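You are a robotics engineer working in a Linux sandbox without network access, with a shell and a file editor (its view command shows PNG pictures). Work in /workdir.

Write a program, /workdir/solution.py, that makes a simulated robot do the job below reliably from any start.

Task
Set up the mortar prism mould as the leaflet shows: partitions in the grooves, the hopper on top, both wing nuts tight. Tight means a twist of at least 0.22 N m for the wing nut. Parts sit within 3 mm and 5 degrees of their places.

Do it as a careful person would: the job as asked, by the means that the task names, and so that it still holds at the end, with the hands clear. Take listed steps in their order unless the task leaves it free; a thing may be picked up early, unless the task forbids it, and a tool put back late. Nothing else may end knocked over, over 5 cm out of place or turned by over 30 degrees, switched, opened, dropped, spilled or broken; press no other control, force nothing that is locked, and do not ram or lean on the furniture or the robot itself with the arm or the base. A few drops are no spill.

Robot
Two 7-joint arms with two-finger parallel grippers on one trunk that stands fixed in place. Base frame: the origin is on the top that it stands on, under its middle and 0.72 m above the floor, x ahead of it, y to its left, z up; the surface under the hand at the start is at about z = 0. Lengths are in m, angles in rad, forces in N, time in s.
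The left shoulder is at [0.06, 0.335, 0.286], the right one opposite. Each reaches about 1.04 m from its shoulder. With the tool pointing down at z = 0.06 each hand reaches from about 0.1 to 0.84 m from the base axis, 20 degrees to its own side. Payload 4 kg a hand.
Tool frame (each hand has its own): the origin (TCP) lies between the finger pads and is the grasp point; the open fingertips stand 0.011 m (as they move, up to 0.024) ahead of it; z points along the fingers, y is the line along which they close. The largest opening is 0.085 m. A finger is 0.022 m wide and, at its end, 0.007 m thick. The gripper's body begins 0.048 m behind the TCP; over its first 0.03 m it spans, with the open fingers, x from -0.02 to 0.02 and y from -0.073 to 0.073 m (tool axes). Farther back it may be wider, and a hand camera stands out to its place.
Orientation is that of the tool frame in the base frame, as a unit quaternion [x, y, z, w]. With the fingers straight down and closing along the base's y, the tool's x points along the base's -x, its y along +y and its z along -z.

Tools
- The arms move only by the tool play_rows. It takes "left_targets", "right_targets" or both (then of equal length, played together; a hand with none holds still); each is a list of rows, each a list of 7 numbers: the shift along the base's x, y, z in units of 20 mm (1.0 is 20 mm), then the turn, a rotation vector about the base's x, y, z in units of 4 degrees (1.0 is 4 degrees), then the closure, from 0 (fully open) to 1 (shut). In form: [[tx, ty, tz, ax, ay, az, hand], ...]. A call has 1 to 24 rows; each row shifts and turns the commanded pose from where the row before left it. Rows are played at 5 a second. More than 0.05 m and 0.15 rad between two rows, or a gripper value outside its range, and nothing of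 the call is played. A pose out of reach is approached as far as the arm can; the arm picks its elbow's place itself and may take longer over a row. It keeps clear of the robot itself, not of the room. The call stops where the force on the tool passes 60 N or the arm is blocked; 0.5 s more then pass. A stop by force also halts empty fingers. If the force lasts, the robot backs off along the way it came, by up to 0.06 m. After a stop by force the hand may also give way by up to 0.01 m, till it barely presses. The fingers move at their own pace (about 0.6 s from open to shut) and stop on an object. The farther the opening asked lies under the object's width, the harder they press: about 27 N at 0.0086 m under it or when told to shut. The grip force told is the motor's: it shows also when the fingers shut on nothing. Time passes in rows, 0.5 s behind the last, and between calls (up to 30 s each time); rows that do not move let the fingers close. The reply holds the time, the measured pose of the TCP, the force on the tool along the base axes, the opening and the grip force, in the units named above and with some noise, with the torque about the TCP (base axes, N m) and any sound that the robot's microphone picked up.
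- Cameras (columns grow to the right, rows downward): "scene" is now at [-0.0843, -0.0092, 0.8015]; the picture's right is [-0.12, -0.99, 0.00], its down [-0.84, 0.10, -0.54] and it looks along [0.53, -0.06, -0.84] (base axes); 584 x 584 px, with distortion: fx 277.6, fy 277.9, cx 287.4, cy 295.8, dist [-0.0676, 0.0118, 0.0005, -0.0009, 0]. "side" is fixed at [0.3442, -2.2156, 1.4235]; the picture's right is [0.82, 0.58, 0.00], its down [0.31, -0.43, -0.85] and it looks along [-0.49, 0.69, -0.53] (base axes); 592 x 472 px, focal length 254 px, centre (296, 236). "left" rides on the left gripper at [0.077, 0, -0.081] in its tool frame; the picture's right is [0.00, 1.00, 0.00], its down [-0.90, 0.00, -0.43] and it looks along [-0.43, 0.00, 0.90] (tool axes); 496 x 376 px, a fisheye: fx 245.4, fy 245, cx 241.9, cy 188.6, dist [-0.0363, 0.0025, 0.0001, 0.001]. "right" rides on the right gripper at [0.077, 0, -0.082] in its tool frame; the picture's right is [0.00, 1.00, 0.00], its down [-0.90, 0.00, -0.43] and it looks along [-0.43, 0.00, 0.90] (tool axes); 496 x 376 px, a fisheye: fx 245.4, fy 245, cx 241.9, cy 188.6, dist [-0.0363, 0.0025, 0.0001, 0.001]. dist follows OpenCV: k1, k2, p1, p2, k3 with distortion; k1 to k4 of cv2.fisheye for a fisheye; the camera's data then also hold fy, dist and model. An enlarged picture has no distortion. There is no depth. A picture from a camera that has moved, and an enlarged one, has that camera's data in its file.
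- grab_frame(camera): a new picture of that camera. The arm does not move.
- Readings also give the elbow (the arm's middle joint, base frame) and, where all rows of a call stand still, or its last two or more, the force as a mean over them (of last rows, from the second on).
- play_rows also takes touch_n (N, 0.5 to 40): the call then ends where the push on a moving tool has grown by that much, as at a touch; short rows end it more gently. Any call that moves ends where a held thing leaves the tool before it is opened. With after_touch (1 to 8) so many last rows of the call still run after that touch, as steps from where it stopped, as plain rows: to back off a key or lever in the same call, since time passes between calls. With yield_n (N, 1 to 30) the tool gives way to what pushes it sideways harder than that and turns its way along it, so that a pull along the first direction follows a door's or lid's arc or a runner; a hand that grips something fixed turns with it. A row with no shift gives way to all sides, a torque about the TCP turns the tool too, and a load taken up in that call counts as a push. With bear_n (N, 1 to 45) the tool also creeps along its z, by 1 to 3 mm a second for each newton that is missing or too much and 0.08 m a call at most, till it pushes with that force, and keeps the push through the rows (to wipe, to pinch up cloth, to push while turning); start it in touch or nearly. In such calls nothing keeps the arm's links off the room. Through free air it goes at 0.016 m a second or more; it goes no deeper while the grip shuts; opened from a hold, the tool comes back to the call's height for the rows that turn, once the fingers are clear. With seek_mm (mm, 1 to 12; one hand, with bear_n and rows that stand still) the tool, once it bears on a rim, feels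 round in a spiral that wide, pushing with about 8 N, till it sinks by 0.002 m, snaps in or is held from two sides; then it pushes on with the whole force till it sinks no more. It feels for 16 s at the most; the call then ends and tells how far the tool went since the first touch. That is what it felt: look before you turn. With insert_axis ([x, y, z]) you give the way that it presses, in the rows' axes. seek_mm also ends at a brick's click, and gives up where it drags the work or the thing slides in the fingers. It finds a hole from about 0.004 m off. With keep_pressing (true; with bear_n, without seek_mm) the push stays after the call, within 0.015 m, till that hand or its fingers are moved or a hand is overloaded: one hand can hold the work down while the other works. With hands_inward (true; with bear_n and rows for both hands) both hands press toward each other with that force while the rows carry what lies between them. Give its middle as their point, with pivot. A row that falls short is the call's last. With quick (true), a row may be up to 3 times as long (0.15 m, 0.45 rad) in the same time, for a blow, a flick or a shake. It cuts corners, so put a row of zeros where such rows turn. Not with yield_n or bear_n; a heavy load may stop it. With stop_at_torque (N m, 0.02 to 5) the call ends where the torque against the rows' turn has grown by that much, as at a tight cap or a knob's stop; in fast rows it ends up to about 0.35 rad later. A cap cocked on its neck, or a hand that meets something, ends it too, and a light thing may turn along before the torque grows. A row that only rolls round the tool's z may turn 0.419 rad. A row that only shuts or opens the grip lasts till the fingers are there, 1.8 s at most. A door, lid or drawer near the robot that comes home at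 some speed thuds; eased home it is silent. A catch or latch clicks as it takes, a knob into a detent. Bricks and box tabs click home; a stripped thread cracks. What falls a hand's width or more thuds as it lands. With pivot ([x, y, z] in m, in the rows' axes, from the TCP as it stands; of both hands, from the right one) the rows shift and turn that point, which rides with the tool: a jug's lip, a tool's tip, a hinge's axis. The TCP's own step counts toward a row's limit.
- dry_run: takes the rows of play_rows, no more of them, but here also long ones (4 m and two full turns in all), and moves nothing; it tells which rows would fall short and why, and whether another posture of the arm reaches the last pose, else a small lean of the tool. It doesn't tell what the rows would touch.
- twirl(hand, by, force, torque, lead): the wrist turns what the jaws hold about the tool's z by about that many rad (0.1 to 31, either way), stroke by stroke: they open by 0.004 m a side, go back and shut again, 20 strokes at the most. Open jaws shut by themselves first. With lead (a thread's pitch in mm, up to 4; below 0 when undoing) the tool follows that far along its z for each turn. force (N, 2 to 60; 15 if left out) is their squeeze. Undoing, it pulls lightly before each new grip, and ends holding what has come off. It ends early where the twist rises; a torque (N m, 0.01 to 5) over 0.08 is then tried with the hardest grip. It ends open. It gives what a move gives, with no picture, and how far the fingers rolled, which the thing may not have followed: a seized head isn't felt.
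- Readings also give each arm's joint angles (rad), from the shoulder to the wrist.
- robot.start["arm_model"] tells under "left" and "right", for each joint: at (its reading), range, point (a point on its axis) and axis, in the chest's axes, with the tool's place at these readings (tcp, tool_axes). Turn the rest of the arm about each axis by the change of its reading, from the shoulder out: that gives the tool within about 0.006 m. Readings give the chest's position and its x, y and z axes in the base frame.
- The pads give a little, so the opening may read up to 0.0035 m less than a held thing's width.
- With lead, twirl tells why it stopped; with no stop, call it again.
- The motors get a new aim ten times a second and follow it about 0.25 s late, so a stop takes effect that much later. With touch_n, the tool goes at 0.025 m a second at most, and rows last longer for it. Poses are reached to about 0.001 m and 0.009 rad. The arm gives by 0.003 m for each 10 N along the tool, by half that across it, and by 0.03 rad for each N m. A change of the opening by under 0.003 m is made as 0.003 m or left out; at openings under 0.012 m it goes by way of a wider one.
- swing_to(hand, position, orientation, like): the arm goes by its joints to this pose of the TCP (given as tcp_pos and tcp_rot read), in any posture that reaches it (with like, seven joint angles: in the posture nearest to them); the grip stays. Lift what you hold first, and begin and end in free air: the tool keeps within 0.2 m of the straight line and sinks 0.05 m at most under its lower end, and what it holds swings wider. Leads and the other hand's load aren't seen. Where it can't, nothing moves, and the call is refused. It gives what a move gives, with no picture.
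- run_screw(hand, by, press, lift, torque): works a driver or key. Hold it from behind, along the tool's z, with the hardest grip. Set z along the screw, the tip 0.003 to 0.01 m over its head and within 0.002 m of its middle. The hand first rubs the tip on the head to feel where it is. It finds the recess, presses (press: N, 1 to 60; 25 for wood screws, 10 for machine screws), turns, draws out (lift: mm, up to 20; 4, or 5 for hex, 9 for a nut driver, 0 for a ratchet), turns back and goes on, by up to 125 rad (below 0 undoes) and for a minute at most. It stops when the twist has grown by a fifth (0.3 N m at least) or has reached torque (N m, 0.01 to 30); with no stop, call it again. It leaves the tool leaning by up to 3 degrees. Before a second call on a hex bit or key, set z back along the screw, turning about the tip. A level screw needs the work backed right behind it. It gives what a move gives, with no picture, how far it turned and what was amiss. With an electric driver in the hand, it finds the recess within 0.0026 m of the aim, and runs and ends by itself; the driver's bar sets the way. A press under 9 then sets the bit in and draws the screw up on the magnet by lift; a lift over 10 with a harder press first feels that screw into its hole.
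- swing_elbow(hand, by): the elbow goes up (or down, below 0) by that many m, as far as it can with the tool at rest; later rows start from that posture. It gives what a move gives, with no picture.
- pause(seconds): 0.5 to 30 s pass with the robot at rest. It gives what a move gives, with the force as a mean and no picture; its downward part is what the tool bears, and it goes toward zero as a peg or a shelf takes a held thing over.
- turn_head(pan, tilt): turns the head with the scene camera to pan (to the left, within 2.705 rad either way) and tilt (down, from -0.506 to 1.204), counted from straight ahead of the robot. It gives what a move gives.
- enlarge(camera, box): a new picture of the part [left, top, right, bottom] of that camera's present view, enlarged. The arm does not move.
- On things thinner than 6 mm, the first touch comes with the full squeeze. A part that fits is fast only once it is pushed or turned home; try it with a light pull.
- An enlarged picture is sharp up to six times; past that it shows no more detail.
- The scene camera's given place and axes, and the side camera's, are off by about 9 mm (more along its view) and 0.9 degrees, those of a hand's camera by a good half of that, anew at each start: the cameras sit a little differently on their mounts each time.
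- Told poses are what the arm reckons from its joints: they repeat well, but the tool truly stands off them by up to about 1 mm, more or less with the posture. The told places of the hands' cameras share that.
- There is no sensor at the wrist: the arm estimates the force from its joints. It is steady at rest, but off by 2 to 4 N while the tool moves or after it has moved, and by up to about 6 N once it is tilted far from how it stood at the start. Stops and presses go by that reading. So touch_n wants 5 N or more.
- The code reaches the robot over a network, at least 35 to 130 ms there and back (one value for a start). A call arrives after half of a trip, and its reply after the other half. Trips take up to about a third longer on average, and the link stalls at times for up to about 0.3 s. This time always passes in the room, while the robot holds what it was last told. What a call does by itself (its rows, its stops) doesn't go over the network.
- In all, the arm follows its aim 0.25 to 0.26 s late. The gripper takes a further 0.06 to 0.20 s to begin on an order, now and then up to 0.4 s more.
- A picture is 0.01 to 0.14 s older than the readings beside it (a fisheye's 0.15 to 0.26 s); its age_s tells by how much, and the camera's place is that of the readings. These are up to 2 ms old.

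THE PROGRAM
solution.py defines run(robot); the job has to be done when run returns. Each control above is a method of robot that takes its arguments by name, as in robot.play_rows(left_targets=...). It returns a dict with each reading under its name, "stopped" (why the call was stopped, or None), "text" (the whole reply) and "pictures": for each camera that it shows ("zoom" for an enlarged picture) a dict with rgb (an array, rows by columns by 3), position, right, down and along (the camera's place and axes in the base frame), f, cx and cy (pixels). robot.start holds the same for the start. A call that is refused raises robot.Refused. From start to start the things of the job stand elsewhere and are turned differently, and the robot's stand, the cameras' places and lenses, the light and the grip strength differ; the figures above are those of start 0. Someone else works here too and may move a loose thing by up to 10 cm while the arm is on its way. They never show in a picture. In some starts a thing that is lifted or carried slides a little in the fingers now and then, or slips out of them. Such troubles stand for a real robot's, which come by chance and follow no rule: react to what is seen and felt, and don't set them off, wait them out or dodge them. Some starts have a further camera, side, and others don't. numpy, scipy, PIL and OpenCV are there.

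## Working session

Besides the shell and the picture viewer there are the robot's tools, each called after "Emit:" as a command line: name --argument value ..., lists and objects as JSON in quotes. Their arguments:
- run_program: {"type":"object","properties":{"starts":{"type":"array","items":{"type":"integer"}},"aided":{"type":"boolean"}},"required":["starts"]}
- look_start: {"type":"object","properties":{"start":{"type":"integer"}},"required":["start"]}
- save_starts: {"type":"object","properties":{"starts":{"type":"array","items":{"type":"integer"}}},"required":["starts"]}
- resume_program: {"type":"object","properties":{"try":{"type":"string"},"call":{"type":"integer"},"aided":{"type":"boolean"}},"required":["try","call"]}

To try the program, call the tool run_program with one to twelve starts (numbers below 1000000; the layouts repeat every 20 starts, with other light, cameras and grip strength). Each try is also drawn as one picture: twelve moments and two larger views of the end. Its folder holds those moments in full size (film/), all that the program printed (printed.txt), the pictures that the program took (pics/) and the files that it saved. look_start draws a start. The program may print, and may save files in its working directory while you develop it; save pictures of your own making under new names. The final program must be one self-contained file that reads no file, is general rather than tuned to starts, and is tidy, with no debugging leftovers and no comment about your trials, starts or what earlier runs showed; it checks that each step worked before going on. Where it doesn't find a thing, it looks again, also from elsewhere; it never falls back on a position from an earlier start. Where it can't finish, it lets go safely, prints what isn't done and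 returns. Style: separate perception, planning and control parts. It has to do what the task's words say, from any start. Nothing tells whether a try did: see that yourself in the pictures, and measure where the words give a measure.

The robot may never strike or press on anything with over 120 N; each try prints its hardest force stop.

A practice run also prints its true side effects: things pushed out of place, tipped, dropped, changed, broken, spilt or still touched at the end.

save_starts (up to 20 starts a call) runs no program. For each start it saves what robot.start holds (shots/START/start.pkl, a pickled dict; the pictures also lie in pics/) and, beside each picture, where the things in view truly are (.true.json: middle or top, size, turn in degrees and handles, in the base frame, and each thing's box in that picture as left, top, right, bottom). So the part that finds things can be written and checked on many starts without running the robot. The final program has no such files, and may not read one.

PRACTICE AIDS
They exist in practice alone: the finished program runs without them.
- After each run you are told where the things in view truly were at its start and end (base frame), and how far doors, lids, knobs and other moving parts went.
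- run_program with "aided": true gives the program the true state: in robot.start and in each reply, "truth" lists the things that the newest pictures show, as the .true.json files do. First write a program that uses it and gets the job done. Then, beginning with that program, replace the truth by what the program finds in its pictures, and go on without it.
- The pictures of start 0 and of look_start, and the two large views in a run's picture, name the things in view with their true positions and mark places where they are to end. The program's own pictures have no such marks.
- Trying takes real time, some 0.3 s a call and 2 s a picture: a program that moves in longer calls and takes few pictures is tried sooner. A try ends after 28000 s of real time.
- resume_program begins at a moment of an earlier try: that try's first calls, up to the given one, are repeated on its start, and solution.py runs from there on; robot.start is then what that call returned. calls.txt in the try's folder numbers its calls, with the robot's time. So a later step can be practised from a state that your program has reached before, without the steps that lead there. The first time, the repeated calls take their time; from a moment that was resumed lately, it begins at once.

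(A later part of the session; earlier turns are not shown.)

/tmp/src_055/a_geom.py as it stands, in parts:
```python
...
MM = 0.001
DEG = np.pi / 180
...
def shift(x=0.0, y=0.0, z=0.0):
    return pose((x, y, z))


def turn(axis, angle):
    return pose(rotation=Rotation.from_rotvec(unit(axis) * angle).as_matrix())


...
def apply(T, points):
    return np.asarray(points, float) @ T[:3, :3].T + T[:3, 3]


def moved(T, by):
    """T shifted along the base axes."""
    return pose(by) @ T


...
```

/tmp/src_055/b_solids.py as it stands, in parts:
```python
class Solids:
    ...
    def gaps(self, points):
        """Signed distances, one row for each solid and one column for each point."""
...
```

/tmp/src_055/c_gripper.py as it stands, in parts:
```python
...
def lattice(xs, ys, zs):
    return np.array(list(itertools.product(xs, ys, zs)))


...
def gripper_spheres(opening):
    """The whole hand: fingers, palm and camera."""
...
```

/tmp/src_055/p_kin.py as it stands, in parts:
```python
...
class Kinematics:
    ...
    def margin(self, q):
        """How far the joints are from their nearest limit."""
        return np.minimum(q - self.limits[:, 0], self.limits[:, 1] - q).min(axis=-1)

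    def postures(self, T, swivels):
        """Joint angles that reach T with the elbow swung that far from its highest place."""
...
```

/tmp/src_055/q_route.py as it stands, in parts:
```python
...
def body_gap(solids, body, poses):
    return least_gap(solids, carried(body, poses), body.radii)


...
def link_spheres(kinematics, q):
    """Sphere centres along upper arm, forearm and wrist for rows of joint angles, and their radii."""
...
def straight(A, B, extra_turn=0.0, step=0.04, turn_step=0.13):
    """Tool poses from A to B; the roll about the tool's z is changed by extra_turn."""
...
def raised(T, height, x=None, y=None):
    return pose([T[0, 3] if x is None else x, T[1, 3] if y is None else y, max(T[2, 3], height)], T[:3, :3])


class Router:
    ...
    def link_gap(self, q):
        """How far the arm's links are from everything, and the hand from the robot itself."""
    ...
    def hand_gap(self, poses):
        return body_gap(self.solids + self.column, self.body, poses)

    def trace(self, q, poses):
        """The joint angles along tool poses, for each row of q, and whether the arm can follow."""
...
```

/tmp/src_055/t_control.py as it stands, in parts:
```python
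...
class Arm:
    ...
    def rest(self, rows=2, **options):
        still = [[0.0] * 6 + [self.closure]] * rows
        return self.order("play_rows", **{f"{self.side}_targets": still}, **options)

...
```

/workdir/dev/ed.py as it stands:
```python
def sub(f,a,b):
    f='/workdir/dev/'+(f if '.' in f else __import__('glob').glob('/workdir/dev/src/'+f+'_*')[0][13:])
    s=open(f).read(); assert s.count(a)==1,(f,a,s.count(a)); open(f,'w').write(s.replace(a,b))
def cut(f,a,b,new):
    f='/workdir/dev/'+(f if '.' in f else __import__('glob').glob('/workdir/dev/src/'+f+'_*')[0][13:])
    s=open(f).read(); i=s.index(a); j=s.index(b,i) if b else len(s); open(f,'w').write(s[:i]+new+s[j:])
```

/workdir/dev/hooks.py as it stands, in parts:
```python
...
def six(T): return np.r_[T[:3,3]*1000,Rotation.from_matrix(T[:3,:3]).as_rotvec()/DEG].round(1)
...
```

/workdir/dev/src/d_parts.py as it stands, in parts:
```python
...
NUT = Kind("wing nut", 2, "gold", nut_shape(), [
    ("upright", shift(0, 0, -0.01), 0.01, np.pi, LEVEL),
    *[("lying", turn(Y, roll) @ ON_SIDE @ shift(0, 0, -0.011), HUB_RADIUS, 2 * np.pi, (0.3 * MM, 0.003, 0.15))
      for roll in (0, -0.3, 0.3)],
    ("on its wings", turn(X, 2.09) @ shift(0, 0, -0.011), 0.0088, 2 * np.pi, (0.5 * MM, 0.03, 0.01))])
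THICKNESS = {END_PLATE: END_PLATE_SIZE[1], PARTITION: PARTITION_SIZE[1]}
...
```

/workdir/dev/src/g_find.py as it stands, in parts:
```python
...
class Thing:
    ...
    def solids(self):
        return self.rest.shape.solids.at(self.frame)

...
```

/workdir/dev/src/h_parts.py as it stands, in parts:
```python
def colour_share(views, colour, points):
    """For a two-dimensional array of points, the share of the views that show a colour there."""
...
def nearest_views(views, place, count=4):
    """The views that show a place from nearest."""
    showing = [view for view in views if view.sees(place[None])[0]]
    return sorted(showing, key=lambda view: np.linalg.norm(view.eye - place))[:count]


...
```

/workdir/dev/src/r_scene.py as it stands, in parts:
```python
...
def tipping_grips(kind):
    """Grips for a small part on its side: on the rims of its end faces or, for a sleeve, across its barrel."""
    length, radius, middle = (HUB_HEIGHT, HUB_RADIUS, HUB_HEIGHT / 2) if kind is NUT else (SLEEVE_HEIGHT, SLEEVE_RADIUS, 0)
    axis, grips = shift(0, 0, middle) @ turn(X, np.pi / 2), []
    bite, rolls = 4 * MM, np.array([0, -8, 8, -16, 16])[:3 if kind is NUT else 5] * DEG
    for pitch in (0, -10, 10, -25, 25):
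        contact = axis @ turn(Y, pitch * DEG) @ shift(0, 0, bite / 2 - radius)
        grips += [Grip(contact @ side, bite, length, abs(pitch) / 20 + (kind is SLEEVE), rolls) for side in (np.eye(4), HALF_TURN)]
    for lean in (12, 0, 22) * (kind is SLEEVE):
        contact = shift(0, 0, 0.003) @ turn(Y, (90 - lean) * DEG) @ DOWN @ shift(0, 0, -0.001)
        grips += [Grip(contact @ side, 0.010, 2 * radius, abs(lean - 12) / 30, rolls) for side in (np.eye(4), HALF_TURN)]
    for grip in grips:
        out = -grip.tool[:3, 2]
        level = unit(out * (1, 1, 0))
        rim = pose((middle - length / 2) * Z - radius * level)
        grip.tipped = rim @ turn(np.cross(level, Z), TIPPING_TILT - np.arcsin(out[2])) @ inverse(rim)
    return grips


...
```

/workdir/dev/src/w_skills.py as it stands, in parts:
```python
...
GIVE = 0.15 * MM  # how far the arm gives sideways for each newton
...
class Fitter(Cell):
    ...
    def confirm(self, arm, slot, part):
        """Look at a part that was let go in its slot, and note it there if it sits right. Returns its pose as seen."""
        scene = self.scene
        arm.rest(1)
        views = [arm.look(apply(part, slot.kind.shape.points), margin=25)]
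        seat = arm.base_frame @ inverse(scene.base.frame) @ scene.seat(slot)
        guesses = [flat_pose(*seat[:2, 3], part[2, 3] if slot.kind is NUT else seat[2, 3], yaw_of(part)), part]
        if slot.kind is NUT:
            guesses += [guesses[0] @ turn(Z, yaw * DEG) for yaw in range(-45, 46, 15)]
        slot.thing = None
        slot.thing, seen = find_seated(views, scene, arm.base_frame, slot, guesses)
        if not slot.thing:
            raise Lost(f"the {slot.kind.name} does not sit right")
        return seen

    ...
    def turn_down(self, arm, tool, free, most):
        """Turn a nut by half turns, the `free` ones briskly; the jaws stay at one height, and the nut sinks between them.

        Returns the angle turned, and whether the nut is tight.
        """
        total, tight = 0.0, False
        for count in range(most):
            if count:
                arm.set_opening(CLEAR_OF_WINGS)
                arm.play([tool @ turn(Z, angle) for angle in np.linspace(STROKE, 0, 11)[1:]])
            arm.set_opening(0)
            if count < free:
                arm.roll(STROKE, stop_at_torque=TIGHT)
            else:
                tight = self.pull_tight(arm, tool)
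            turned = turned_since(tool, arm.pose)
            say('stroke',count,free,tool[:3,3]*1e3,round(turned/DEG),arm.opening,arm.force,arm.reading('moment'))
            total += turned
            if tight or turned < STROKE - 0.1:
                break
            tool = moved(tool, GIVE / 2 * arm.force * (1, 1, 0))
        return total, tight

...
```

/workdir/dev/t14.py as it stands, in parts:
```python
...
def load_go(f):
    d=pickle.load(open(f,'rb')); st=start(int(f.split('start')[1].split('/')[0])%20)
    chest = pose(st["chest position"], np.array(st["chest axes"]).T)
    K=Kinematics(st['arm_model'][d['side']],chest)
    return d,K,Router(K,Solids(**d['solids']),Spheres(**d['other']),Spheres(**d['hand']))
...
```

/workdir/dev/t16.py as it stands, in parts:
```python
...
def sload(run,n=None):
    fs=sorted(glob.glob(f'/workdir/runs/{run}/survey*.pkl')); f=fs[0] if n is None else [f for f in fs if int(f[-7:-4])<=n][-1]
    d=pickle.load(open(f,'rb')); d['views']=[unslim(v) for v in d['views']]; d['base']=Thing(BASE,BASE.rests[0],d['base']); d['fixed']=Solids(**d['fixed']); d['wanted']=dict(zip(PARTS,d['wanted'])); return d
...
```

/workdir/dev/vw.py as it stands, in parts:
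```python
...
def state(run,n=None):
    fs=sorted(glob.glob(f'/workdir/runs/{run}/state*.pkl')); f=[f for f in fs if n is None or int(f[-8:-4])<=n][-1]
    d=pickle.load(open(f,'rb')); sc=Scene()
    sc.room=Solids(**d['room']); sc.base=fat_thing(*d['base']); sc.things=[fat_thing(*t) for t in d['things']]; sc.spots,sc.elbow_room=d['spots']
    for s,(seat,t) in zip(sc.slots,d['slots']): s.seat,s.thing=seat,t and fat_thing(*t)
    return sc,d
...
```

```bash
cd /workdir/dev; cat hooks.py lim.py inject.py stress1.py; cat L.sh lg.sh; cat t14.py t15.py t16.py vw.py; sed -n 95,215p src/e_view.py
```

```text
import pickle, time, traceback
STRICT=False; LIMIT=1900
np.set_printoptions(precision=4,suppress=True,linewidth=200)
def six(T): return np.r_[T[:3,3]*1000,Rotation.from_matrix(T[:3,:3]).as_rotvec()/DEG].round(1)
LOG=open('log.txt','w'); NOW={'t':0,'n':0,'p':0}
def say(*a): print('%4d p%d %.0fs'%(NOW['n'],NOW['p'],NOW['t']),*a,file=LOG,flush=True)
def truth(link,name,near=None):
    if 'truth' in link.robot.start:
        t=[x for x in link.call('grab_frame',camera='scene')['truth'] if name in x['name']]
        if near is not None: t=sorted(t,key=lambda x:np.linalg.norm(x['centre']-near[:3,3]))[:1]
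        say('     truth',[(x['centre'],x['yaw'],x.get('tilt')) for x in t],'' if near is None else near[:3,3])
_call=Link.call
def call(self,name,**k):
    NOW['n']+=1
    if NOW['t']>LIMIT: raise RuntimeError('time')
    r=_call(self,name,**k); NOW['t']=r.get('time_s',NOW['t']); NOW['p']+=name in('grab_frame','enlarge')
    NOW.setdefault('truth',{}).update({(NOW['p'],i):x for i,x in enumerate(r.get('truth') or [])} if name=='grab_frame' else {})
    extra=[l[:130] for l in r.get('text','').split('\n') if l and not l.startswith(('left','right','chest','head','time_s','picture')) and 'as much as was asked' not in l and not l.startswith(('hardest press','stops so far'))]
    if extra and name not in('grab_frame','enlarge'): say('  !',name,*extra)
    return r
Link.call=call
def slim(v): return dict(rgb=v.rgb,told=v.told,f=v.f,centre=v.centre,model=v.model,dist=v.dist,blinds=(v.blinds.poses,v.blinds.halves,v.blinds.rounds),arms=(v.arms.centres,v.arms.radii),error=v.mount.error,mount=id(v.mount),tint=v.mount.bench_colour)
def slim_thing(t): return ((BASE,*PARTS).index(t.kind),*((t.kind.rests.index(t.rest),t.frame) if t.rest in t.kind.rests else (-1,t.pose)),t.score,t.ground)
def fat_thing(a,b,*c): k=(BASE,*PARTS)[a]; return Thing(k,k.rests[b],*c) if b>=0 else askew(k,*c[:2])
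def keep(name,views,**k): pickle.dump(dict(views=[slim(v) for v in views],**k),open('v%03d_%s.pkl'%(NOW['p'],name),'wb'))
def wrap_fn(owner,name,after):
    f=owner[name] if isinstance(owner,dict) else getattr(owner,name)
    def g(*a,**k):
        r=f(*a,**k); after(r,*a); return r
    owner.__setitem__(name,g) if isinstance(owner,dict) else setattr(owner,name,g)
def th(t): return t and '%s %s (%.4f %.4f %.4f) %.0f s%.2f'%(t.kind.name,t.rest.name,*t.place,yaw_of(t.frame)/DEG,t.score)
def desc(p):
    if not p: return 'NONE'
    if not p.grip: return 'SHOVE %s %s lean%.0f c%.1f'%(p.arm.side,((p.place.tool-p.pick.tool)[:2,3]*1e3).round(),tilt_of(p.pick.tool@DOWN)/DEG,p.cost)
    g=p.grip; return ('PINCH%.0f '%(g.width*1e3))*isinstance(g,Pinch)+'%s %s pitch%.0f roll%.0f bite%.0f open%.0f c%.1f'%(p.arm.side,'-> '+th(p.result) if p.result else 'slot' if p.place else 'edges',np.arcsin(g.contact[0,2])/DEG,np.arcsin(p.pick.tool[2,1])/DEG,g.bite*1e3,p.pick.opening*1e3,p.cost)
wrap_fn(Arm,'swing',lambda r,a,T,q: say('  swing',a.side,a.pose[:3,3],a.joints.round(1)))
PRED={}; TRAILS=open('trails.pkl','wb')
def predicted(router,arm,route=None):
    if route is not None: PRED['q']=None if route.swings else router.trace(arm.joints[None],route.before)[0][0,-1]
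    elif PRED['q'] is not None:
        e=arm.kinematics.forward(np.array([PRED['q'],arm.joints]))[1][:,3]
        if np.linalg.norm(e[0]-e[1])>0.03: say('   elbow off',e[1]-e[0],PRED['q'].round(2),arm.joints.round(2))
_rows=Arm.rows_to
def rows_to(self,poses):
    pickle.dump((self.side,self.joints,self.pose,np.array(poses)),TRAILS); TRAILS.flush(); return _rows(self,poses)
Arm.rows_to=rows_to
wrap_fn(Cell,'calibrate',lambda r,c,a: say('cal',six(a.base_frame),round(c.scene.base.score,2),six(a.mount.error)))
def _parts(r,views,base,fixed,wanted,mishaps):
    say('survey','; '.join(th(t) for t in r)); pickle.dump(dict(truth=NOW.get('truth'),views=[slim(v) for v in views],base=base.frame,fixed=fixed.__dict__,mishaps=mishaps,wanted=[wanted[k] for k in PARTS]),open('survey%03d.pkl'%NOW['p'],'wb'))
wrap_fn(globals(),'find_parts',_parts)
def _rec(r,view,thing,others): say(' see',th(r),'was',six(inverse(thing.frame)@r.frame) if r else th(thing)); keep('see',[view],thing=slim_thing(thing),others=others.__dict__)
wrap_fn(globals(),'recognise',_rec)
def _held(r,view,kind,guess,tool,others,*a): say('  held',six(inverse(guess)@r.pose),round(r.support,2),r.count); keep('held',view,kind=kind.name,guess=guess,tool=tool,others=others.__dict__)
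wrap_fn(globals(),'fit_held',_held)
def _off(r,view,kind,guess,others): say('  offered',six(inverse(guess)@r.pose),round(r.support,2),r.count); keep('offer',[view],kind=kind.name,guess=guess,others=others.__dict__)
wrap_fn(globals(),'fit_offered',_off)
wrap_fn(globals(),'fit_mould',lambda r,view,scene,guess,o: say('  mould',six(inverse(guess)@r),'FAILED'*(r is guess)))
wrap_fn(Fitter,'line_up',lambda r,*a: say('PLAN',desc(r)))
wrap_fn(Fitter,'close_on',lambda r,f,a,*p: say('  grasp w=%.4f'%a.opening,a.reading('grasp_force')))
wrap_fn(Arm,'set_opening',lambda r,a,o: TRACE and say('  open',o,a.opening))
TRACE=False
wrap_fn(Fitter,'lower_into',lambda r,f,arm,slot,goal,o: say('  lowered',six(inverse(r)@arm.part),arm.force))
def self_link(arm): return arm.link
wrap_fn(globals(),'find_seated',lambda r,views,scene,frame,slot,g: keep('seated%d'%scene.slots.index(slot),views,frame=frame,guesses=g))
_misfit=misfit
def misfit(kind,part,seat):
    r=_misfit(kind,part,seat); say('  misfit',kind.name,(part[:3,3]-seat[:3,3])*1e3,'%.1f'%(r[1]/DEG)); return r
def checkpoint(f):
    sc=f.scene
    pickle.dump(dict(room=sc.room.__dict__,base=slim_thing(sc.base),things=[slim_thing(t) for t in sc.things],slots=[(s.seat,s.thing and slim_thing(s.thing)) for s in sc.slots],spots=(sc.spots,sc.elbow_room),arms=[(a.mount.error,a.base_frame,a.parked_body.__dict__) for a in f.arms],n=NOW['n']),open('state%04d.pkl'%NOW['n'],'wb'))
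def restore(f,path):
    d=pickle.load(open(path,'rb')); sc=f.scene
    sc.room=Solids(**d['room']); sc.base=fat_thing(*d['base']); sc.things=[fat_thing(*t) for t in d['things']]; sc.spots,sc.elbow_room=d['spots']; NOW['n']=d['n']
    for s,(seat,t) in zip(sc.slots,d['slots']): s.seat,s.thing=seat,t and fat_thing(*t)
    for a,(e,b,pb) in zip(f.arms,d['arms']): a.mount.error,a.base_frame,a.parked_body=e,b,Spheres(**pb)
_go=Cell.go
def go(self,arm,goals,then=()):
    try: _go(self,arm,goals,then)
    except Setback:
        pickle.dump(dict(side=arm.side,q=arm.joints,pose=arm.pose,goals=goals,then=then,solids=(BENCH+self.scene.obstacles()).__dict__,other=arm.other.body().__dict__,hand=arm.hand().__dict__),open('go%04d.pkl'%NOW['n'],'wb')); raise
Cell.go=go
_move=Job.move
def move(self,*a): checkpoint(self.fitter); say('----'); _move(self,*a)
Job.move=move
_run=run
def run(robot):
    try:
        for c in ('left','right','scene'):
            if c not in robot.start.setdefault('pictures',{}): robot.start['pictures'][c]=robot.grab_frame(camera=c)['pictures'][c]
        _run(robot); say('END')
    except Exception: say(traceback.format_exc())
LIMIT=2600
INJECT={}; RNG=[np.random.default_rng(0)]
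_travel=Arm.travel
def travel(self,poses,still_clear):
    k=self.held and self.held.kind.name
    if k and INJECT.get(k) and len(poses)>2:
        INJECT[k]-=1; n=RNG[0].integers(0,len(poses)+1)
        if n: _travel(self,poses[:n],still_clear)
        say('INJECT',k,n,len(poses),six(self.part)); held,self.held=self.held,None
        self.set_opening(self.opening+.008); self.rest(2); self.held=held; self.set_opening(0)
    return _travel(self,poses,still_clear)
Arm.travel=travel
_survey=Cell.survey
def survey(self):
    _survey(self)
    if 'truth' in self.link.robot.start and self.scene.mishaps:
        seen={}
        for k,x in sorted(NOW['truth'].items()):
            if k[0]>NOW['p']-14 and 'roller' not in x['name'] and 'leaflet' not in x['name']: seen[(x['name'],tuple(np.round(x['centre'],2)))]=x
        for x in seen.values():
            t=min([t for t in self.scene.things+self.scene.assembled()[1:] if t.kind.name in x['name']],key=lambda t:np.linalg.norm(t.place-x['centre']),default=None)
            e=t and (t.place-x['centre']+(0,0,.014*(t.kind is HOPPER)))*1e3
            if t is None or np.abs(e[:2]).max()>5 or abs(e[2])>5+8*(t.kind is NUT) or x.get('tilt') and 'plate' in x['name']: say('  TRUE',x['name'],x['centre'],x['yaw'],x.get('tilt'),t and (t.rest.name,e.round()))
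Cell.survey=survey

INJECT.update({'hopper':1,'sleeve':1}); LIMIT=1800
def _no_tighten(self): raise RuntimeError('all placed')
Job.tighten=_no_tighten
_run0=run
def run(robot):
    RNG[0]=np.random.default_rng(int(np.asarray(robot.start['pictures']['scene']['rgb']).sum())); _run0(robot)
L () 
{ 
    awk -v a=$2 -v b=$3 '$1+0>=a && $1+0<=b' ../runs/$1/log.txt | grep -v 'swing\|ease\|twist' | cut -c1-${4:-150}
}
#!/bin/bash
# lg.sh RUN PATTERN [N]
S="*"; [[ $1 == *start* ]] && S=""; for d in /workdir/runs/$1$S; do echo "== $d"; grep -v '^  File\|^    [a-z~^ ]\|Traceback\|^$' $d/log.txt | grep -v ' cal \| survey ' | grep -E "${2:-.}" | tail -${3:-1000} | cut -c1-${4:-170}; done
from vw import *
def load_go(f):
    d=pickle.load(open(f,'rb')); st=start(int(f.split('start')[1].split('/')[0])%20)
    chest = pose(st["chest position"], np.array(st["chest axes"]).T)
    K=Kinematics(st['arm_model'][d['side']],chest)
    return d,K,Router(K,Solids(**d['solids']),Spheres(**d['other']),Spheres(**d['hand']))
if __name__=='__main__':
  for f in sys.argv[1:]:
    d,K,R=load_go('/workdir/runs/'+f)
    r=R.best_route(d['q'],d['pose'],d['goals'],d['then'])
    print(f,d['side'],d['q'].round(1),d['pose'][:3,3].round(3),r and (len(r.before),len(r.after)))
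    q=d['q']
    for T,q2 in (r.swings if r else ()):
        sw=np.linspace(q,q2,30); tools=K.forward(sw)[0]
        stray=np.linalg.norm(tools[:,:3,3]-np.linspace(tools[0,:3,3],tools[-1,:3,3],30),axis=1).max()
        print('   ->',T[:3,3].round(3),q2.round(1),'stray %.3f sink %.3f tilt %.0f %.0f %.0f margin %.2f'%(stray,tools[[0,-1],2,3].min()-tools[:,2,3].min(),*np.arccos(-np.array([tools[0,2,2],tools[:,2,2].max(),tools[-1,2,2]]))/DEG,K.margin(q2[None])[0]),'gap %.3f'%R.link_gap(sw).min()); q=q2
from vw import *
def say(*a): pass
import dv; dv.say=say
def th(t): return t and '%s %s (%.4f %.4f %.4f) %.0f s%.2f tilt %.0f'%(t.kind.name,t.rest.name,*t.place,yaw_of(t.frame)/DEG,t.score,min(tilt_of(t.pose),np.pi-tilt_of(t.pose))/DEG)
def see(run,n):
    d=pickle.load(open(f'/workdir/runs/{run}/v{n:03d}_see.pkl','rb')); v=unslim(d['views'][0]); t0=time.time(); r=recognise(v,fat_thing(*d['thing']),Solids(**d['others'])); print(run,n,th(r),'%.1fs'%(time.time()-t0)); return v,r
def held(run,n,j):
    d=vload(run,n); t0=time.time(); r=fit_held(d['views'],kind_of(d['kind']),d['guess'],d['tool'],Solids(**d['others']),j); print(run,n,six(inverse(d['guess'])@r.pose),round(r.support,2),'%.1fs'%(time.time()-t0))
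if __name__=='__main__':
  for n in (25,26,35,107,124): see('054_start0',n)
  for n in (47,48,51): see('054_start11',n)
  for n in (41,109): see('054_start3',n)
  held('054_start0',22,True); held('054_start0',23,False)
  for n in (44,45,49,52): held('054_start11',n,n==44)
from vw import *
def sload(run,n=None):
    fs=sorted(glob.glob(f'/workdir/runs/{run}/survey*.pkl')); f=fs[0] if n is None else [f for f in fs if int(f[-7:-4])<=n][-1]
    d=pickle.load(open(f,'rb')); d['views']=[unslim(v) for v in d['views']]; d['base']=Thing(BASE,BASE.rests[0],d['base']); d['fixed']=Solids(**d['fixed']); d['wanted']=dict(zip(PARTS,d['wanted'])); return d
def masks(v):
    c=v.colours; im=np.zeros_like(v.rgb)
    for m,col in ((c.bench,(120,90,50)),(c.steel,(90,90,220)),(c.pale,(220,220,255)),(c.red,(255,0,0)),(c.green,(0,200,0)),(c.gold,(255,220,0)),(c.black,(40,0,60))): im[m]=col
    im[~v.clear]//=3; return im
def sheet(vs,k=.6,name='a'):
    rows=[np.hstack([cv2.resize(f(v),None,fx=k,fy=k,interpolation=cv2.INTER_AREA) for v in vs]) for f in (lambda v:v.rgb,masks)]
    return np.vstack(rows)
from t2 import FakeLink
from t7 import desc
def cell_at(run,n=None):
    sc,d=state(run,n); s=int(run.split('start')[1]); import os
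    st=start(s if os.path.exists(f'/workdir/shots/{s}') else s%20); L=FakeLink(st); arms=[Arm(L,h) for h in('left','right')]; arms[0].other,arms[1].other=arms[1],arms[0]
    for a,(e,b,pb) in zip(arms,d['arms']): a.mount.error,a.base_frame,a.parked_body=e,b,Spheres(**pb)
    return sc,arms
def th(t): return t and '%s %s (%.3f %.3f %.3f) %.0f'%(t.kind.name,t.rest.name,*t.place,yaw_of(t.frame)/DEG)
from dv import *
import sys
def vload(run,n):
    f=glob.glob(f'/workdir/runs/{run}/v{n:03d}_*.pkl')[0]; d=pickle.load(open(f,'rb')); d['views']=[unslim(v) for v in d.get('views') or [d['view']]]; d['view']=d['views'][0]; return d
def fat_thing(a,b,*c): k=(BASE,*PARTS)[a]; return Thing(k,k.rests[b],*c) if b>=0 else askew(k,*c[:2])
def kind_of(name): return [k for k in PARTS if k.name==name][0]
def state(run,n=None):
    fs=sorted(glob.glob(f'/workdir/runs/{run}/state*.pkl')); f=[f for f in fs if n is None or int(f[-8:-4])<=n][-1]
    d=pickle.load(open(f,'rb')); sc=Scene()
    sc.room=Solids(**d['room']); sc.base=fat_thing(*d['base']); sc.things=[fat_thing(*t) for t in d['things']]; sc.spots,sc.elbow_room=d['spots']
    for s,(seat,t) in zip(sc.slots,d['slots']): s.seat,s.thing=seat,t and fat_thing(*t)
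    return sc,d
def out(ims,name='a'):
    h=max(i.shape[0] for i in ims); cv2.imwrite(f'/workdir/pics/{name}.png',np.hstack([np.pad(i,((0,h-i.shape[0]),(0,0),(0,0))) for i in ims])[...,::-1])
        """Which of the points are in the picture and not hidden."""
        seen = self.inside(self.project(points))
        screens = self.blinds if others is None else self.blinds + others
        seen[seen] = ~screens.hide(points[seen], self.eye)
        return seen


def disc(radius):
    return cv2.getStructuringElement(cv2.MORPH_ELLIPSE, (2 * radius + 1,) * 2)


def silhouette(pieces, size):
    """A mask of the convex pieces, each given by the pixels of its corners."""
    mask = np.zeros(size, np.uint8)
    for corners in (np.clip(pieces, -4000, 4000) * 8).astype(np.int32):
        cv2.fillConvexPoly(mask, cv2.convexHull(corners), 1, shift=3)
    return mask


def sample(image, pixels):
    """The image at a two-dimensional array of pixel places."""
    pixels = np.clip(pixels, -9, 9999).astype(np.float32)
    return cv2.remap(image, pixels[..., 0], pixels[..., 1], cv2.INTER_LINEAR, borderMode=cv2.BORDER_REPLICATE)


class EdgeProfiles:
    """The picture's edge strength across each visible edge point of a shape."""

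    STEPS = np.arange(-20, 21)

    def __init__(self, view, shape, T, reach, others):
        rows = shape.edges(apply(inverse(T), view.eye))
        screens = shape.solids.grown(-0.3 * MM).at(T) + others.grown(0.5 * MM)
        rows = rows[view.sees(apply(T, rows[:, :3]), screens)]
        self.points, tangents, self.outward, spread = np.split(rows[:, :12], 4, axis=1)
        self.weights = rows[:, 12]
        self.view, self.count = view, len(rows)
        if not self.count:
            return
        placed = apply(T, self.points)
        self.pixels = view.project(placed)
        along = unit(view.project(apply(T, self.points + 0.1 * MM * tangents)) - self.pixels)
        self.normals = along[:, ::-1] * (1, -1)
        self.scale = view.f[0] / np.maximum(apply(inverse(view.camera), placed)[:, 2], 0.02)
        stride = np.maximum(reach * self.scale / 14, 0.5)
        self.offsets = stride[:, None] * self.STEPS
        across = self.pixels[:, None] + self.offsets[..., None] * self.normals[:, None]
        span = np.maximum(stride, 1.0)[:, None, None] * self.normals[:, None]

        def contrast(at):
            slope = sum(sample(view.tone, at + span + side * along[:, None])
                        - sample(view.tone, at - span + side * along[:, None]) for side in (-1.5, 0, 1.5)) / 3
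            return np.sqrt((slope ** 2).mean(axis=2))

        apart = (view.project(apply(T, self.points + spread)) - self.pixels)[:, None]
        strength = np.sqrt(contrast(across + apart) * contrast(across - apart)) if spread.any() else contrast(across)
        before, after = np.roll(strength, 1, axis=1), np.roll(strength, -1, axis=1)
        peak = (strength > before) & (strength >= after) & view.inside(across)
        peak[:, [0, -1]] = False
        bend = np.minimum(before - 2 * strength + after, -1e-6)
        self.offsets = self.offsets + peak * stride[:, None] * 0.5 * (before - after) / bend
        self.peaks = peak * strength ** 2 / (strength ** 2 + 0.07 ** 2) * (0.5 + 0.5 * np.minimum(strength / 0.4, 1))

    def shifts(self, T, swell, camera=None):
        """How far, in pixels, each edge point moves across its edge under another pose."""
        points = apply(T, self.points + swell * self.outward)
        return ((self.view.project(points, camera) - self.pixels) * self.normals).sum(1)


class Fit:
    """A fitted pose, the share of its edges that the pictures show, and its uncertainty."""

    def __init__(self, T, support=0.0, count=0, sigma=np.full(6, np.inf)):
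        self.pose, self.support, self.count, self.sigma = T, support, count, sigma


def fit_shape(views, shape, guess, sigma, reach, others=None, mount=None, prior=None):
    """Fit a shape's pose, and a camera's mount if given, to the edges in the views.

    The pose may leave `prior` (the guess by default) by about `sigma`: three shifts and three
    turns in its own frame. Edges are sought as far as `reach` from their guessed places. Bevels
    and glare make a thing look a little thinner or thicker, so that swell is fitted too.
    """
    others = Solids() if others is None else others
    prior = guess if prior is None else prior
    sigma = np.array([*sigma, *([5 * MM] * 3 + [0.7 * DEG] * 3 if mount else []), 0.3 * MM])
    poses = [inverse(prior) @ guess] + ([mount.error] if mount else [])
    x = np.concatenate([np.r_[T[:3, 3], Rotation.from_matrix(T[:3, :3]).as_rotvec()] for T in poses] + [[0.0]])

    def shifts(profiles, x):
        T = prior @ small_motion(x)
        error = small_motion(x[6:]) if mount else None
        return np.concatenate([p.shifts(T, x[-1], p.view.told @ error if p.view.mount is mount else None)
                               for p in profiles])

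    for window in (reach, max(reach / 2.5, 0.6 * MM), 0.5 * MM):
        profiles = [EdgeProfiles(v, shape, prior @ small_motion(x), window, others) for v in views]
        profiles = [p for p in profiles if p.count]
        if not profiles:
            return Fit(guess)
        now = shifts(profiles, x)
        J = np.stack([(shifts(profiles, x + step) - now) / 1e-5 for step in 1e-5 * np.eye(len(x))], axis=1)
        offsets, peaks, scale, weights = (np.concatenate([getattr(p, name) for p in profiles])
                                          for name in ("offsets", "peaks", "scale", "weights"))
        offsets = offsets - now[:, None]
        noise = np.hypot(0.5, 0.15 * MM * scale)
        change = np.zeros(len(x))
        for width in np.geomspace(0.7 * window, 0.25 * window, 8):
            spread = np.hypot(noise, width * scale)
            likely = peaks * np.exp(-0.5 * ((offsets - (J @ change)[:, None]) / spread[:, None]) ** 2)
            total = likely.sum(1)
            target = (likely * offsets).sum(1) / np.maximum(total, 1e-9)
            trust = weights * total / (total + 0.15) / spread ** 2 / 4
            normal = (J.T * trust) @ J + np.diag(sigma ** -2.0)
            change = np.linalg.solve(normal, J.T @ (trust * target) - x / sigma ** 2)
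        x = x + change
        if mount:
            mount.error = small_motion(x[6:])
    close = np.abs(offsets - (J @ change)[:, None]) < 2.2 * noise[:, None]
    support = np.average(np.minimum((peaks * close).max(1) / 0.4, 1), weights=weights)
    return Fit(prior @ small_motion(x), float(support), len(weights), np.sqrt(np.diag(np.linalg.inv(normal)))[:6])
```

```bash
cd /workdir/dev; export OMP_NUM_THREADS=1; cp -r src src_061; python3 - <<'E'
from ed import *
sub('w','''            tool = moved(tool, GIVE / 2 * arm.force * (1, 1, 0))
''','')
sub('w','for yaw in range(-45, 46, 15)]','for yaw in range(-90, 90, 15)]')
sub('r','''        contact = axis @ turn(Y, pitch * DEG) @ shift(0, 0, bite / 2 - radius)
''','''        off_the_wing = 4 * MM * np.sign(pitch) * (kind is NUT)
        contact = axis @ turn(Y, pitch * DEG) @ shift(off_the_wing, 0, bite / 2 - radius)
''')
E
cat dv.py | head -30; python3 - <<'E'
from t16 import *
for g in tipping_grips(NUT):
    h=gripper_spheres(g.width+0.004)
    print(round(g.cost,2), round(body_gap(NUT.shape.solids,h,[g.tool])[0]*1e3,1))
E
python3 t14.py 061_start134/go0229.pkl 061_start134/go0231.pkl 061_start134/go0232.pkl 061_start131/go0975.pkl; source L.sh; L 061_start134 215 235 170
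```

```text
import glob,pickle,json,time
exec(''.join(open(f).read() for f in sorted(glob.glob('/workdir/dev/src/[a-y]_*.py'))))
from util import start,truth,save,grid
np.set_printoptions(precision=4,suppress=True,linewidth=170)
def ortho(v,T,x0,x1,y0,y1,z=0,res=0.0005,gridstep=None):
    xs=np.arange(x0,x1,res); ys=np.arange(y1,y0,-res)
    P=np.stack(np.broadcast_arrays(xs[None,:],ys[:,None],z),-1)
    im=sample(v.rgb,v.project(apply(T,P))).copy()
    if gridstep:
        for x in np.arange(np.ceil(x0/gridstep),x1/gridstep)*gridstep:
            for y in np.arange(np.ceil(y0/gridstep),y1/gridstep)*gridstep:
                cv2.circle(im,(round((x-x0)/res),round((y1-y)/res)),1 if abs(x)>1e-6 and abs(y)>1e-6 else 2,(0,255,255),-1)
    return im
def draw(v,items,k=1,others=None):
    im=cv2.resize(v.rgb,None,fx=k,fy=k,interpolation=cv2.INTER_CUBIC)
    for sh,T in items:
        p=apply(T,sh.edges(apply(inverse(T),v.eye))[:,:3])
        s=v.sees(p,sh.solids.grown(-0.3*MM).at(T)+(others or Solids()))
        for u in (v.project(p[s])+0.5)*k-0.5: cv2.circle(im,tuple(np.round(u*16).astype(int)),8,(0,255,255),-1,cv2.LINE_AA,4)
    return im
def six(T): return np.r_[T[:3,3]*1000,Rotation.from_matrix(T[:3,:3]).as_rotvec()/DEG].round(2)
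def load(run,name,mount=None,blinds=None):
    d=glob.glob(f'/workdir/runs/{run:03d}_*')[0] if isinstance(run,int) else run
    f=glob.glob(f'{d}/pics/{name:03d}_*.png')[0]
    p=json.load(open(f[:-4]+'.json')); p['rgb']=cv2.imread(f)[...,::-1].copy()
    return View(p,mount or Mount(),blinds)
def unslim(d,mounts={}):
    v=View.__new__(View); v.rgb=d['rgb']; v.height,v.width=v.rgb.shape[:2]; v.told=d['told']
    v.mount=mounts.setdefault((d['mount'],d['error'].tobytes()),Mount()); v.mount.error=d['error']; v.mount.bench_colour=d.get('tint',v.mount.bench_colour)
    v.blinds=Solids(*d['blinds']); v.arms=Spheres(*d['arms']); v.f=d['f']; v.centre=d['centre']; v.model=d['model']; v.dist=d['dist']
0.0 2.0
0.0 2.0
0.5 2.0
0.5 2.0
0.5 2.0
0.5 2.0
1.25 2.0
1.25 2.0
1.25 2.0
1.25 2.0
061_start134/go0229.pkl left [ 0.5  1.5  1.8  2.1 -0.8  1.6 -1.3] [0.238 0.481 0.103] None
061_start134/go0231.pkl left [ 0.5  1.4  1.9  2.1 -0.7  1.6 -1.2] [0.238 0.48  0.142] None
061_start134/go0232.pkl left [ 0.6  1.4  2.   2.2 -0.6  1.6 -1.2] [0.218 0.446 0.163] None
061_start131/go0975.pkl left [ 0.5  1.3  1.8  1.9 -1.2  1.3 -1.8] [0.451 0.56  0.128] None
 218 p48 386s  see partition askew (0.1690 0.3504 0.0298) -98 s0.85 was [  2.   -5.    8.6 -12.2  -7.2  -1.8]
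 223 p49 394s  see partition askew (0.1718 0.3516 0.0203) -100 s0.80 was [-2.7  6.5 -7.  10.3  8.2  1.6]
 223 p49 394s PLAN NONE
 223 p49 394s ----
 228 p50 413s  see partition askew (0.1672 0.3520 0.0207) -99 s0.86 was [ 0.3 -4.5 -0.9 16.7 -0.8  0.3]
 228 p50 413s PLAN NONE
 228 p50 413s ----
 228 p50 413s    narrow or way out False
 229 p50 424s    narrow or way out True
 229 p50 424s SETBACK Blocked('the left arm finds no clear way')
 229 p50 424s ----
 230 p50 433s    narrow or way out True
 230 p50 433s    narrow or way out False
 231 p50 436s    narrow or way out True
 231 p50 436s SETBACK Blocked('the left arm finds no clear way')
 231 p50 436s ----
 232 p50 447s    narrow or way out True
 232 p50 447s    narrow or way out False
 232 p50 447s SETBACK Blocked('the left arm finds no clear way')
 232 p50 447s ----
 232 p50 447s    narrow or way out False
 232 p50 447s SETBACK Blocked('the left arm finds no clear way')
 232 p50 447s ----
 232 p50 447s    narrow or way out False
 232 p50 447s SETBACK Blocked('the left arm finds no clear way')
 232 p50 447s ----
 232 p50 447s    narrow or way out False
 232 p50 447s SETBACK Blocked('the left arm finds no clear way')
 232 p50 447s ----
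 232 p50 447s    narrow or way out False
 232 p50 447s SETBACK Blocked('the left arm finds no clear way')
 232 p50 447s ----
 232 p50 447s    narrow or way out False
 232 p50 447s SETBACK Blocked('the left arm finds no clear way')
 232 p50 447s ----
 232 p50 447s    narrow or way out False
 232 p50 447s SETBACK Blocked('the left arm finds no clear way')
 232 p50 447s ----
 232 p50 447s    narrow or way out False
 232 p50 447s SETBACK Blocked('the left arm finds no clear way')
```

```bash
cd /workdir/dev; export OMP_NUM_THREADS=1; python3 - <<'E'
from t14 import *
for f in ('061_start134/go0229.pkl','061_start134/go0232.pkl','061_start131/go0975.pkl'):
    d,K,R=load_go('/workdir/runs/'+f); q=d['q']
    print(f,len(d['goals']),six(d['goals'][0]),len(d['then']),six(d['pose']))
    c,r,_=link_spheres(K,q[None]); print(' elbow',c[0,6].round(3),'link gap',R.link_gap(q[None]),'hand gap',R.hand_gap([d['pose']]),'margin',K.margin(q[None]))
    print(' gaps per link',(R.solids.gaps(c[0]).min(axis=0)-r).round(3))
    print(' goal postures',[len(R.postures(g,d['then'])) for g in d['goals'][:8]], R.hand_gap(d['goals'][:8]))
    print(' postures here',R.postures(d['pose'])[:4].round(1))
    for h in (0.15,0.2,0.3):
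        P=straight(d['pose'],raised(d['pose'],h),step=.03); tr,ab=R.trace(q[None],P); print('  up',h,ab,R.link_gap(tr[0]).round(3),tr[0,-1].round(1))
E
source L.sh; awk '$1+0>=195 && $1+0<=229' ../runs/061_start134/log.txt | cut -c1-170 | head -30;  awk '$1+0>=960 && $1+0<=976' ../runs/061_start131/log.txt | cut -c1-170 | head -20
```

```text
061_start134/go0229.pkl 16 [145.11 364.69 158.62 180.     0.     0.  ] 0 [ 238.3   480.9   102.8   -12.32 -144.52   -3.19]
 elbow [0.437 0.144 0.305] link gap [0.03] hand gap [0.0077] margin [0.4157]
 gaps per link [0.198 0.201 0.181 0.166 0.16  0.158 0.136 0.156 0.168 0.172 0.166 0.125 0.083 0.034 0.04  0.036 0.033 0.03 ]
 goal postures [0, 0, 0, 0, 0, 0, 0, 0] [-0.0151 -0.0149 -0.0163 -0.016  -0.0496 -0.0489 -0.0163 -0.016 ]
 postures here [[ 0.   0.6  0.5  2.1  0.1  1.  -2.5]
 [ 0.2  0.7  0.7  2.1 -0.1  1.  -2.4]
 [ 0.3  0.8  0.9  2.1 -0.2  1.  -2.2]
 [ 0.4  0.8  1.1  2.1 -0.3  1.1 -2. ]]
  up 0.15 [ True] [0.03 0.03] [ 0.5  1.4  1.9  2.1 -0.7  1.6 -1.2]
  up 0.2 [ True] [0.03 0.03 0.03 0.03] [ 0.5  1.3  2.   2.  -0.6  1.7 -1.2]
  up 0.3 [ True] [0.03 0.03 0.03 0.03 0.03 0.03 0.03] [ 0.5  1.2  2.1  1.8 -0.4  1.8 -1.2]
061_start134/go0232.pkl 16 [145.11 364.69 158.62 180.     0.     0.  ] 0 [ 218.4   446.1   162.6   -12.47 -144.5    -3.35]
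 elbow [0.413 0.11  0.352] link gap [0.05] hand gap [0.0427] margin [0.3737]
 gaps per link [0.195 0.197 0.201 0.192 0.192 0.193 0.168 0.19  0.203 0.209 0.201 0.16  0.119 0.07  0.075 0.072 0.069 0.066]
 goal postures [0, 0, 0, 0, 0, 0, 0, 0] [-0.0151 -0.0149 -0.0163 -0.016  -0.0496 -0.0489 -0.0163 -0.016 ]
 postures here [[ 0.2  0.5  0.7  2.1  0.1  1.1 -2.6]
 [ 0.4  0.5  0.9  2.2 -0.   1.1 -2.4]
 [ 0.5  0.6  1.1  2.2 -0.1  1.2 -2.3]
 [ 0.6  0.7  1.3  2.2 -0.2  1.2 -2.1]]
  up 0.15 [ True] [0.05] [ 0.6  1.4  2.   2.2 -0.6  1.6 -1.2]
  up 0.2 [ True] [0.05 0.05] [ 0.6  1.3  2.   2.1 -0.5  1.7 -1.2]
  up 0.3 [ True] [0.05 0.05 0.05 0.05 0.05] [ 0.6  1.2  2.2  1.9 -0.3  1.8 -1.2]
061_start131/go0975.pkl 1 [ 267.29  561.91   93.03    5.92 -177.77  -20.19] 1 [ 451.2   559.7   128.3     5.92 -176.45  -31.38]
 elbow [0.421 0.143 0.395] link gap [0.05] hand gap [0.0342] margin [0.6057]
 gaps per link [0.205 0.209 0.209 0.214 0.227 0.221 0.176 0.185 0.189 0.185 0.182 0.186 0.179 0.129 0.122 0.109 0.097 0.084]
 goal postures [2] [0.0272]
 postures here [[ 0.3  0.7  1.   1.9 -0.4  0.7 -2.4]
 [ 0.4  0.8  1.2  1.9 -0.6  0.7 -2.3]
 [ 0.5  0.9  1.3  1.9 -0.7  0.8 -2.1]
 [ 0.5  1.   1.4  1.9 -0.9  0.9 -2. ]]
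  up 0.15 [ True] [0.05] [ 0.5  1.3  1.8  1.9 -1.1  1.3 -1.8]
  up 0.2 [ True] [0.05 0.05 0.05] [ 0.5  1.2  1.9  1.8 -1.   1.4 -1.8]
  up 0.3 [ True] [0.05 0.05 0.05 0.05 0.05 0.05] [ 0.5  1.   2.   1.6 -0.9  1.6 -1.8]
 197 p45 342s   held [ 0.3  0.2 -0.3  0.1 -0.2 -0. ] 0.95 246
 197 p45 342s   mould [-0.1  0.1 -0.3 -0.   0.  -0.2] 
 199 p45 345s   lowered [-0.8 -0.2  0.3  0.  -0.1  0.1] [-1.1 -0.4 -6.5]
 204 p46 350s   mould [ 0.   0.1 -0.3 -0.   0.  -0.2] 
 204 p46 350s   misfit end plate [0.7868 0.2987 0.2318] 0.1
 204 p46 350s   seated? end plate 0.98 334
 204 p46 350s ----
 207 p46 358s   ease [-1.2  1.  -2.1  2.   0.8  1.8 -1. ]
 208 p46 362s   swing right [ 0.3339 -0.3905  0.2804] [-1.9  0.  -1.7  2.   0.   1.2  0.2]
 213 p47 368s  see partition askew (0.1719 0.3520 0.0202) -99 s0.83 was [ -1.4   6.8  -3.7 -12.   -4.6   0.1]
 213 p47 368s PLAN NONE
 213 p47 368s ----
 218 p48 386s  see partition askew (0.1690 0.3504 0.0298) -98 s0.85 was [  2.   -5.    8.6 -12.2  -7.2  -1.8]
 223 p49 394s  see partition askew (0.1718 0.3516 0.0203) -100 s0.80 was [-2.7  6.5 -7.  10.3  8.2  1.6]
 223 p49 394s PLAN NONE
 223 p49 394s ----
 228 p50 413s  see partition askew (0.1672 0.3520 0.0207) -99 s0.86 was [ 0.3 -4.5 -0.9 16.7 -0.8  0.3]
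 228 p50 413s PLAN NONE
 228 p50 413s ----
 228 p50 413s    narrow or way out False
 229 p50 424s    narrow or way out True
 229 p50 424s SETBACK Blocked('the left arm finds no clear way')
 229 p50 424s ----
 965 p209 2031s   ease [ 1.3 -0.5  1.5  1.9  0.5  1.3 -0. ]
 966 p209 2034s   swing left [0.3324 0.5061 0.2802] [ 0.7  0.2  1.5  1.9 -0.2  1.2  0.9]
 966 p209 2034s   mould [-0.2 -0.3  0.5  0.  -0.   0.1] 
 966 p209 2034s   misfit partition [1.5815 0.1476 0.7768] 1.1
 966 p209 2034s   seated? partition 0.33 426
 966 p209 2034s   mould [-0.2 -0.3  0.5  0.  -0.   0.1] 
 966 p209 2034s   misfit partition [-0.1874  0.0497  1.4405] 0.2
 966 p209 2034s   seated? partition 0.21 398
 966 p209 2034s   mould [-0.1 -0.3  0.5  0.  -0.   0.1] 
 966 p209 2034s   misfit partition [ 0.0473 -0.0315  0.9357] 0.2
 966 p209 2034s   seated? partition 0.22 398
 966 p209 2034s   mould [-0.1 -0.3  0.5  0.  -0.   0.1] 
 966 p209 2034s   misfit partition [-0.6016  2.5635 -1.1148] 0.2
 966 p209 2034s   seated? partition 0.31 266
 966 p209 2034s survey partition upright (0.4954 -0.0783 0.0210) -90 s0.84; partition upright (0.4830 0.4455 0.0193) -120 s0.82; partition askew (0.2800 0.5830 0.0058) -1
 966 p209 2034s   TRUE partition plate [0.279, 0.585, 0.005] -176.0 90 ('askew', array([ 1., -2.,  1.]))
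 966 p209 2034s   TRUE partition plate [0.351, 0.624, 0.02] 10.0 0 ('askew', array([-71., -41., -14.]))
 966 p209 2034s ----
 966 p209 2034s   ease [-0.7 -0.  -0.9  2.  -0.   1.2 -0.2]
 967 p209 2055s   swing right [ 0.3334 -0.274   0.28  ] [-0.7 -0.  -0.9  2.  -0.   1.2 -0.2]
```

```bash
cd /workdir/dev; export OMP_NUM_THREADS=1; cat > t18.py <<'E'
from t16 import *
import re
def inside(views,plate):
    hx,hy,hz=np.abs(plate.rest.shape.points).max(axis=0)
    pts=apply(plate.frame,[lattice(np.linspace(4*MM-hx,hx-4*MM,40),[b*(hy-2.5*MM)],[hz]) for b in(-1,1)])
    return colour_share(nearest_views(views,plate.place),'steel',pts).mean()
def surveys(pat):
    for run in sorted(glob.glob('/workdir/runs/'+pat)):
        run=run.split('/')[-1]
        L=open(f'/workdir/runs/{run}/log.txt').read().split('\n')
        for l in [l for l in L if ' survey ' in l][1:]:
            n,p=int(l.split()[0]),int(l.split()[1][1:]); yield run,n,p
if __name__=='__main__':
  for run,n,p in surveys(sys.argv[1]):
    d=sload(run,p); sc,_=state(run,n-1)
    tr={}
    for k,x in sorted((d['truth'] or {}).items()):
        if k[0]>p-14 and 'plate' in x['name'] and 'base' not in x['name']: tr[tuple(np.round(x['centre'],2))]=x
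    o=[]
    for t in sc.things:
        if t.kind in THICKNESS and t.rest.name!='askew':
            e=min([np.linalg.norm(t.place-x['centre']) for x in tr.values()],default=-1)
            o.append('%s%.2f/%.2f/%.0f'%(t.rest.name[0],t.score,inside(d['views'],t),e*1e3))
    if o: print(run,p,' '.join(o))
E
python3 t18.py '06[01]_*'
```

```text
060_start18 38 u0.76/0.89/1 u0.72/0.92/4 u0.78/0.95/2 u0.78/0.99/5 f0.73/0.75/40 u0.67/0.83/3
060_start18 56 u0.77/0.95/1 u0.75/0.94/1 u0.84/0.99/2 f0.80/0.75/40 u0.78/0.99/3 u0.60/0.49/4
060_start2 42 u0.75/0.94/1 u0.74/0.93/2 u0.84/0.99/3 u0.81/0.99/2 u0.75/0.99/2 u0.71/0.99/2
060_start9 38 u0.84/0.92/0 u0.79/0.92/2 u0.85/0.99/2 f0.84/0.49/17 u0.72/0.98/2 u0.71/0.99/2
060_start9 56 u0.82/0.93/1 u0.78/0.94/1 u0.81/0.99/1 u0.81/0.97/2 u0.75/0.96/3
061_start120 41 u0.86/0.94/13 u0.80/0.95/1 u0.89/0.99/3 u0.88/0.99/3 u0.88/0.99/3 u0.77/0.99/1
061_start120 62 u0.87/0.99/2 u0.84/0.99/2 u0.78/0.99/2 u0.73/0.99/1
061_start120 78 u0.89/0.99/1 u0.89/0.99/1 u0.85/0.99/1 u0.80/0.99/1
061_start120 95 u0.88/0.99/3 u0.85/0.99/3 u0.82/0.99/2 u0.77/0.99/1
061_start120 135 u0.87/0.00/76 u0.73/0.99/1
061_start121 63 u0.75/0.49/19 u0.70/0.97/2
061_start123 83 u1.00/0.01/408
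061_start123 100 u0.64/0.99/3
061_start123 123 u0.67/0.72/14
061_start131 63 u0.78/0.99/2 u0.75/0.80/26 u0.56/0.99/3 u1.00/0.99/1
061_start131 82 u0.86/0.95/3 f0.85/0.99/2 u0.79/0.99/3
061_start131 101 f0.78/0.99/2 u0.74/0.99/2 u0.73/0.94/1
061_start131 118 u0.77/0.99/2 u0.69/0.99/1 u0.57/0.99/4
061_start131 135 u0.85/0.53/1 u0.81/0.99/4
061_start131 153 f0.81/0.99/2 u0.78/0.99/2 u0.65/0.90/1
061_start131 174 u0.79/0.99/1 u1.00/0.99/2
061_start131 191 u0.88/0.99/2 u0.85/0.99/3
061_start131 209 u0.89/0.99/2 u0.81/0.99/2 f0.77/0.99/1
061_start133 66 u0.71/0.00/262
061_start134 41 u0.84/0.97/1 u0.86/0.99/2 u0.84/0.99/3 u0.79/0.99/4 u0.67/0.74/4
061_start136 69 u0.81/0.99/3
061_start138 44 u0.84/0.99/4 u0.77/0.98/3 f0.71/0.99/3 u0.62/0.87/1 u1.00/0.58/4
061_start138 62 u0.73/0.00/80 u0.90/0.99/3 u0.89/0.99/3
061_start138 86 u0.93/0.99/3 u0.87/0.99/2 u0.62/0.95/1
061_start138 103 u0.86/0.99/3 u0.85/0.99/3 f0.76/0.50/25 u0.66/0.74/2
061_start138 120 u0.89/0.99/3 u0.86/0.99/3 u0.60/0.77/2 u0.49/0.82/33
061_start138 142 u0.86/0.99/3 u0.83/0.99/2 u0.60/0.79/6 u1.00/0.88/1
```

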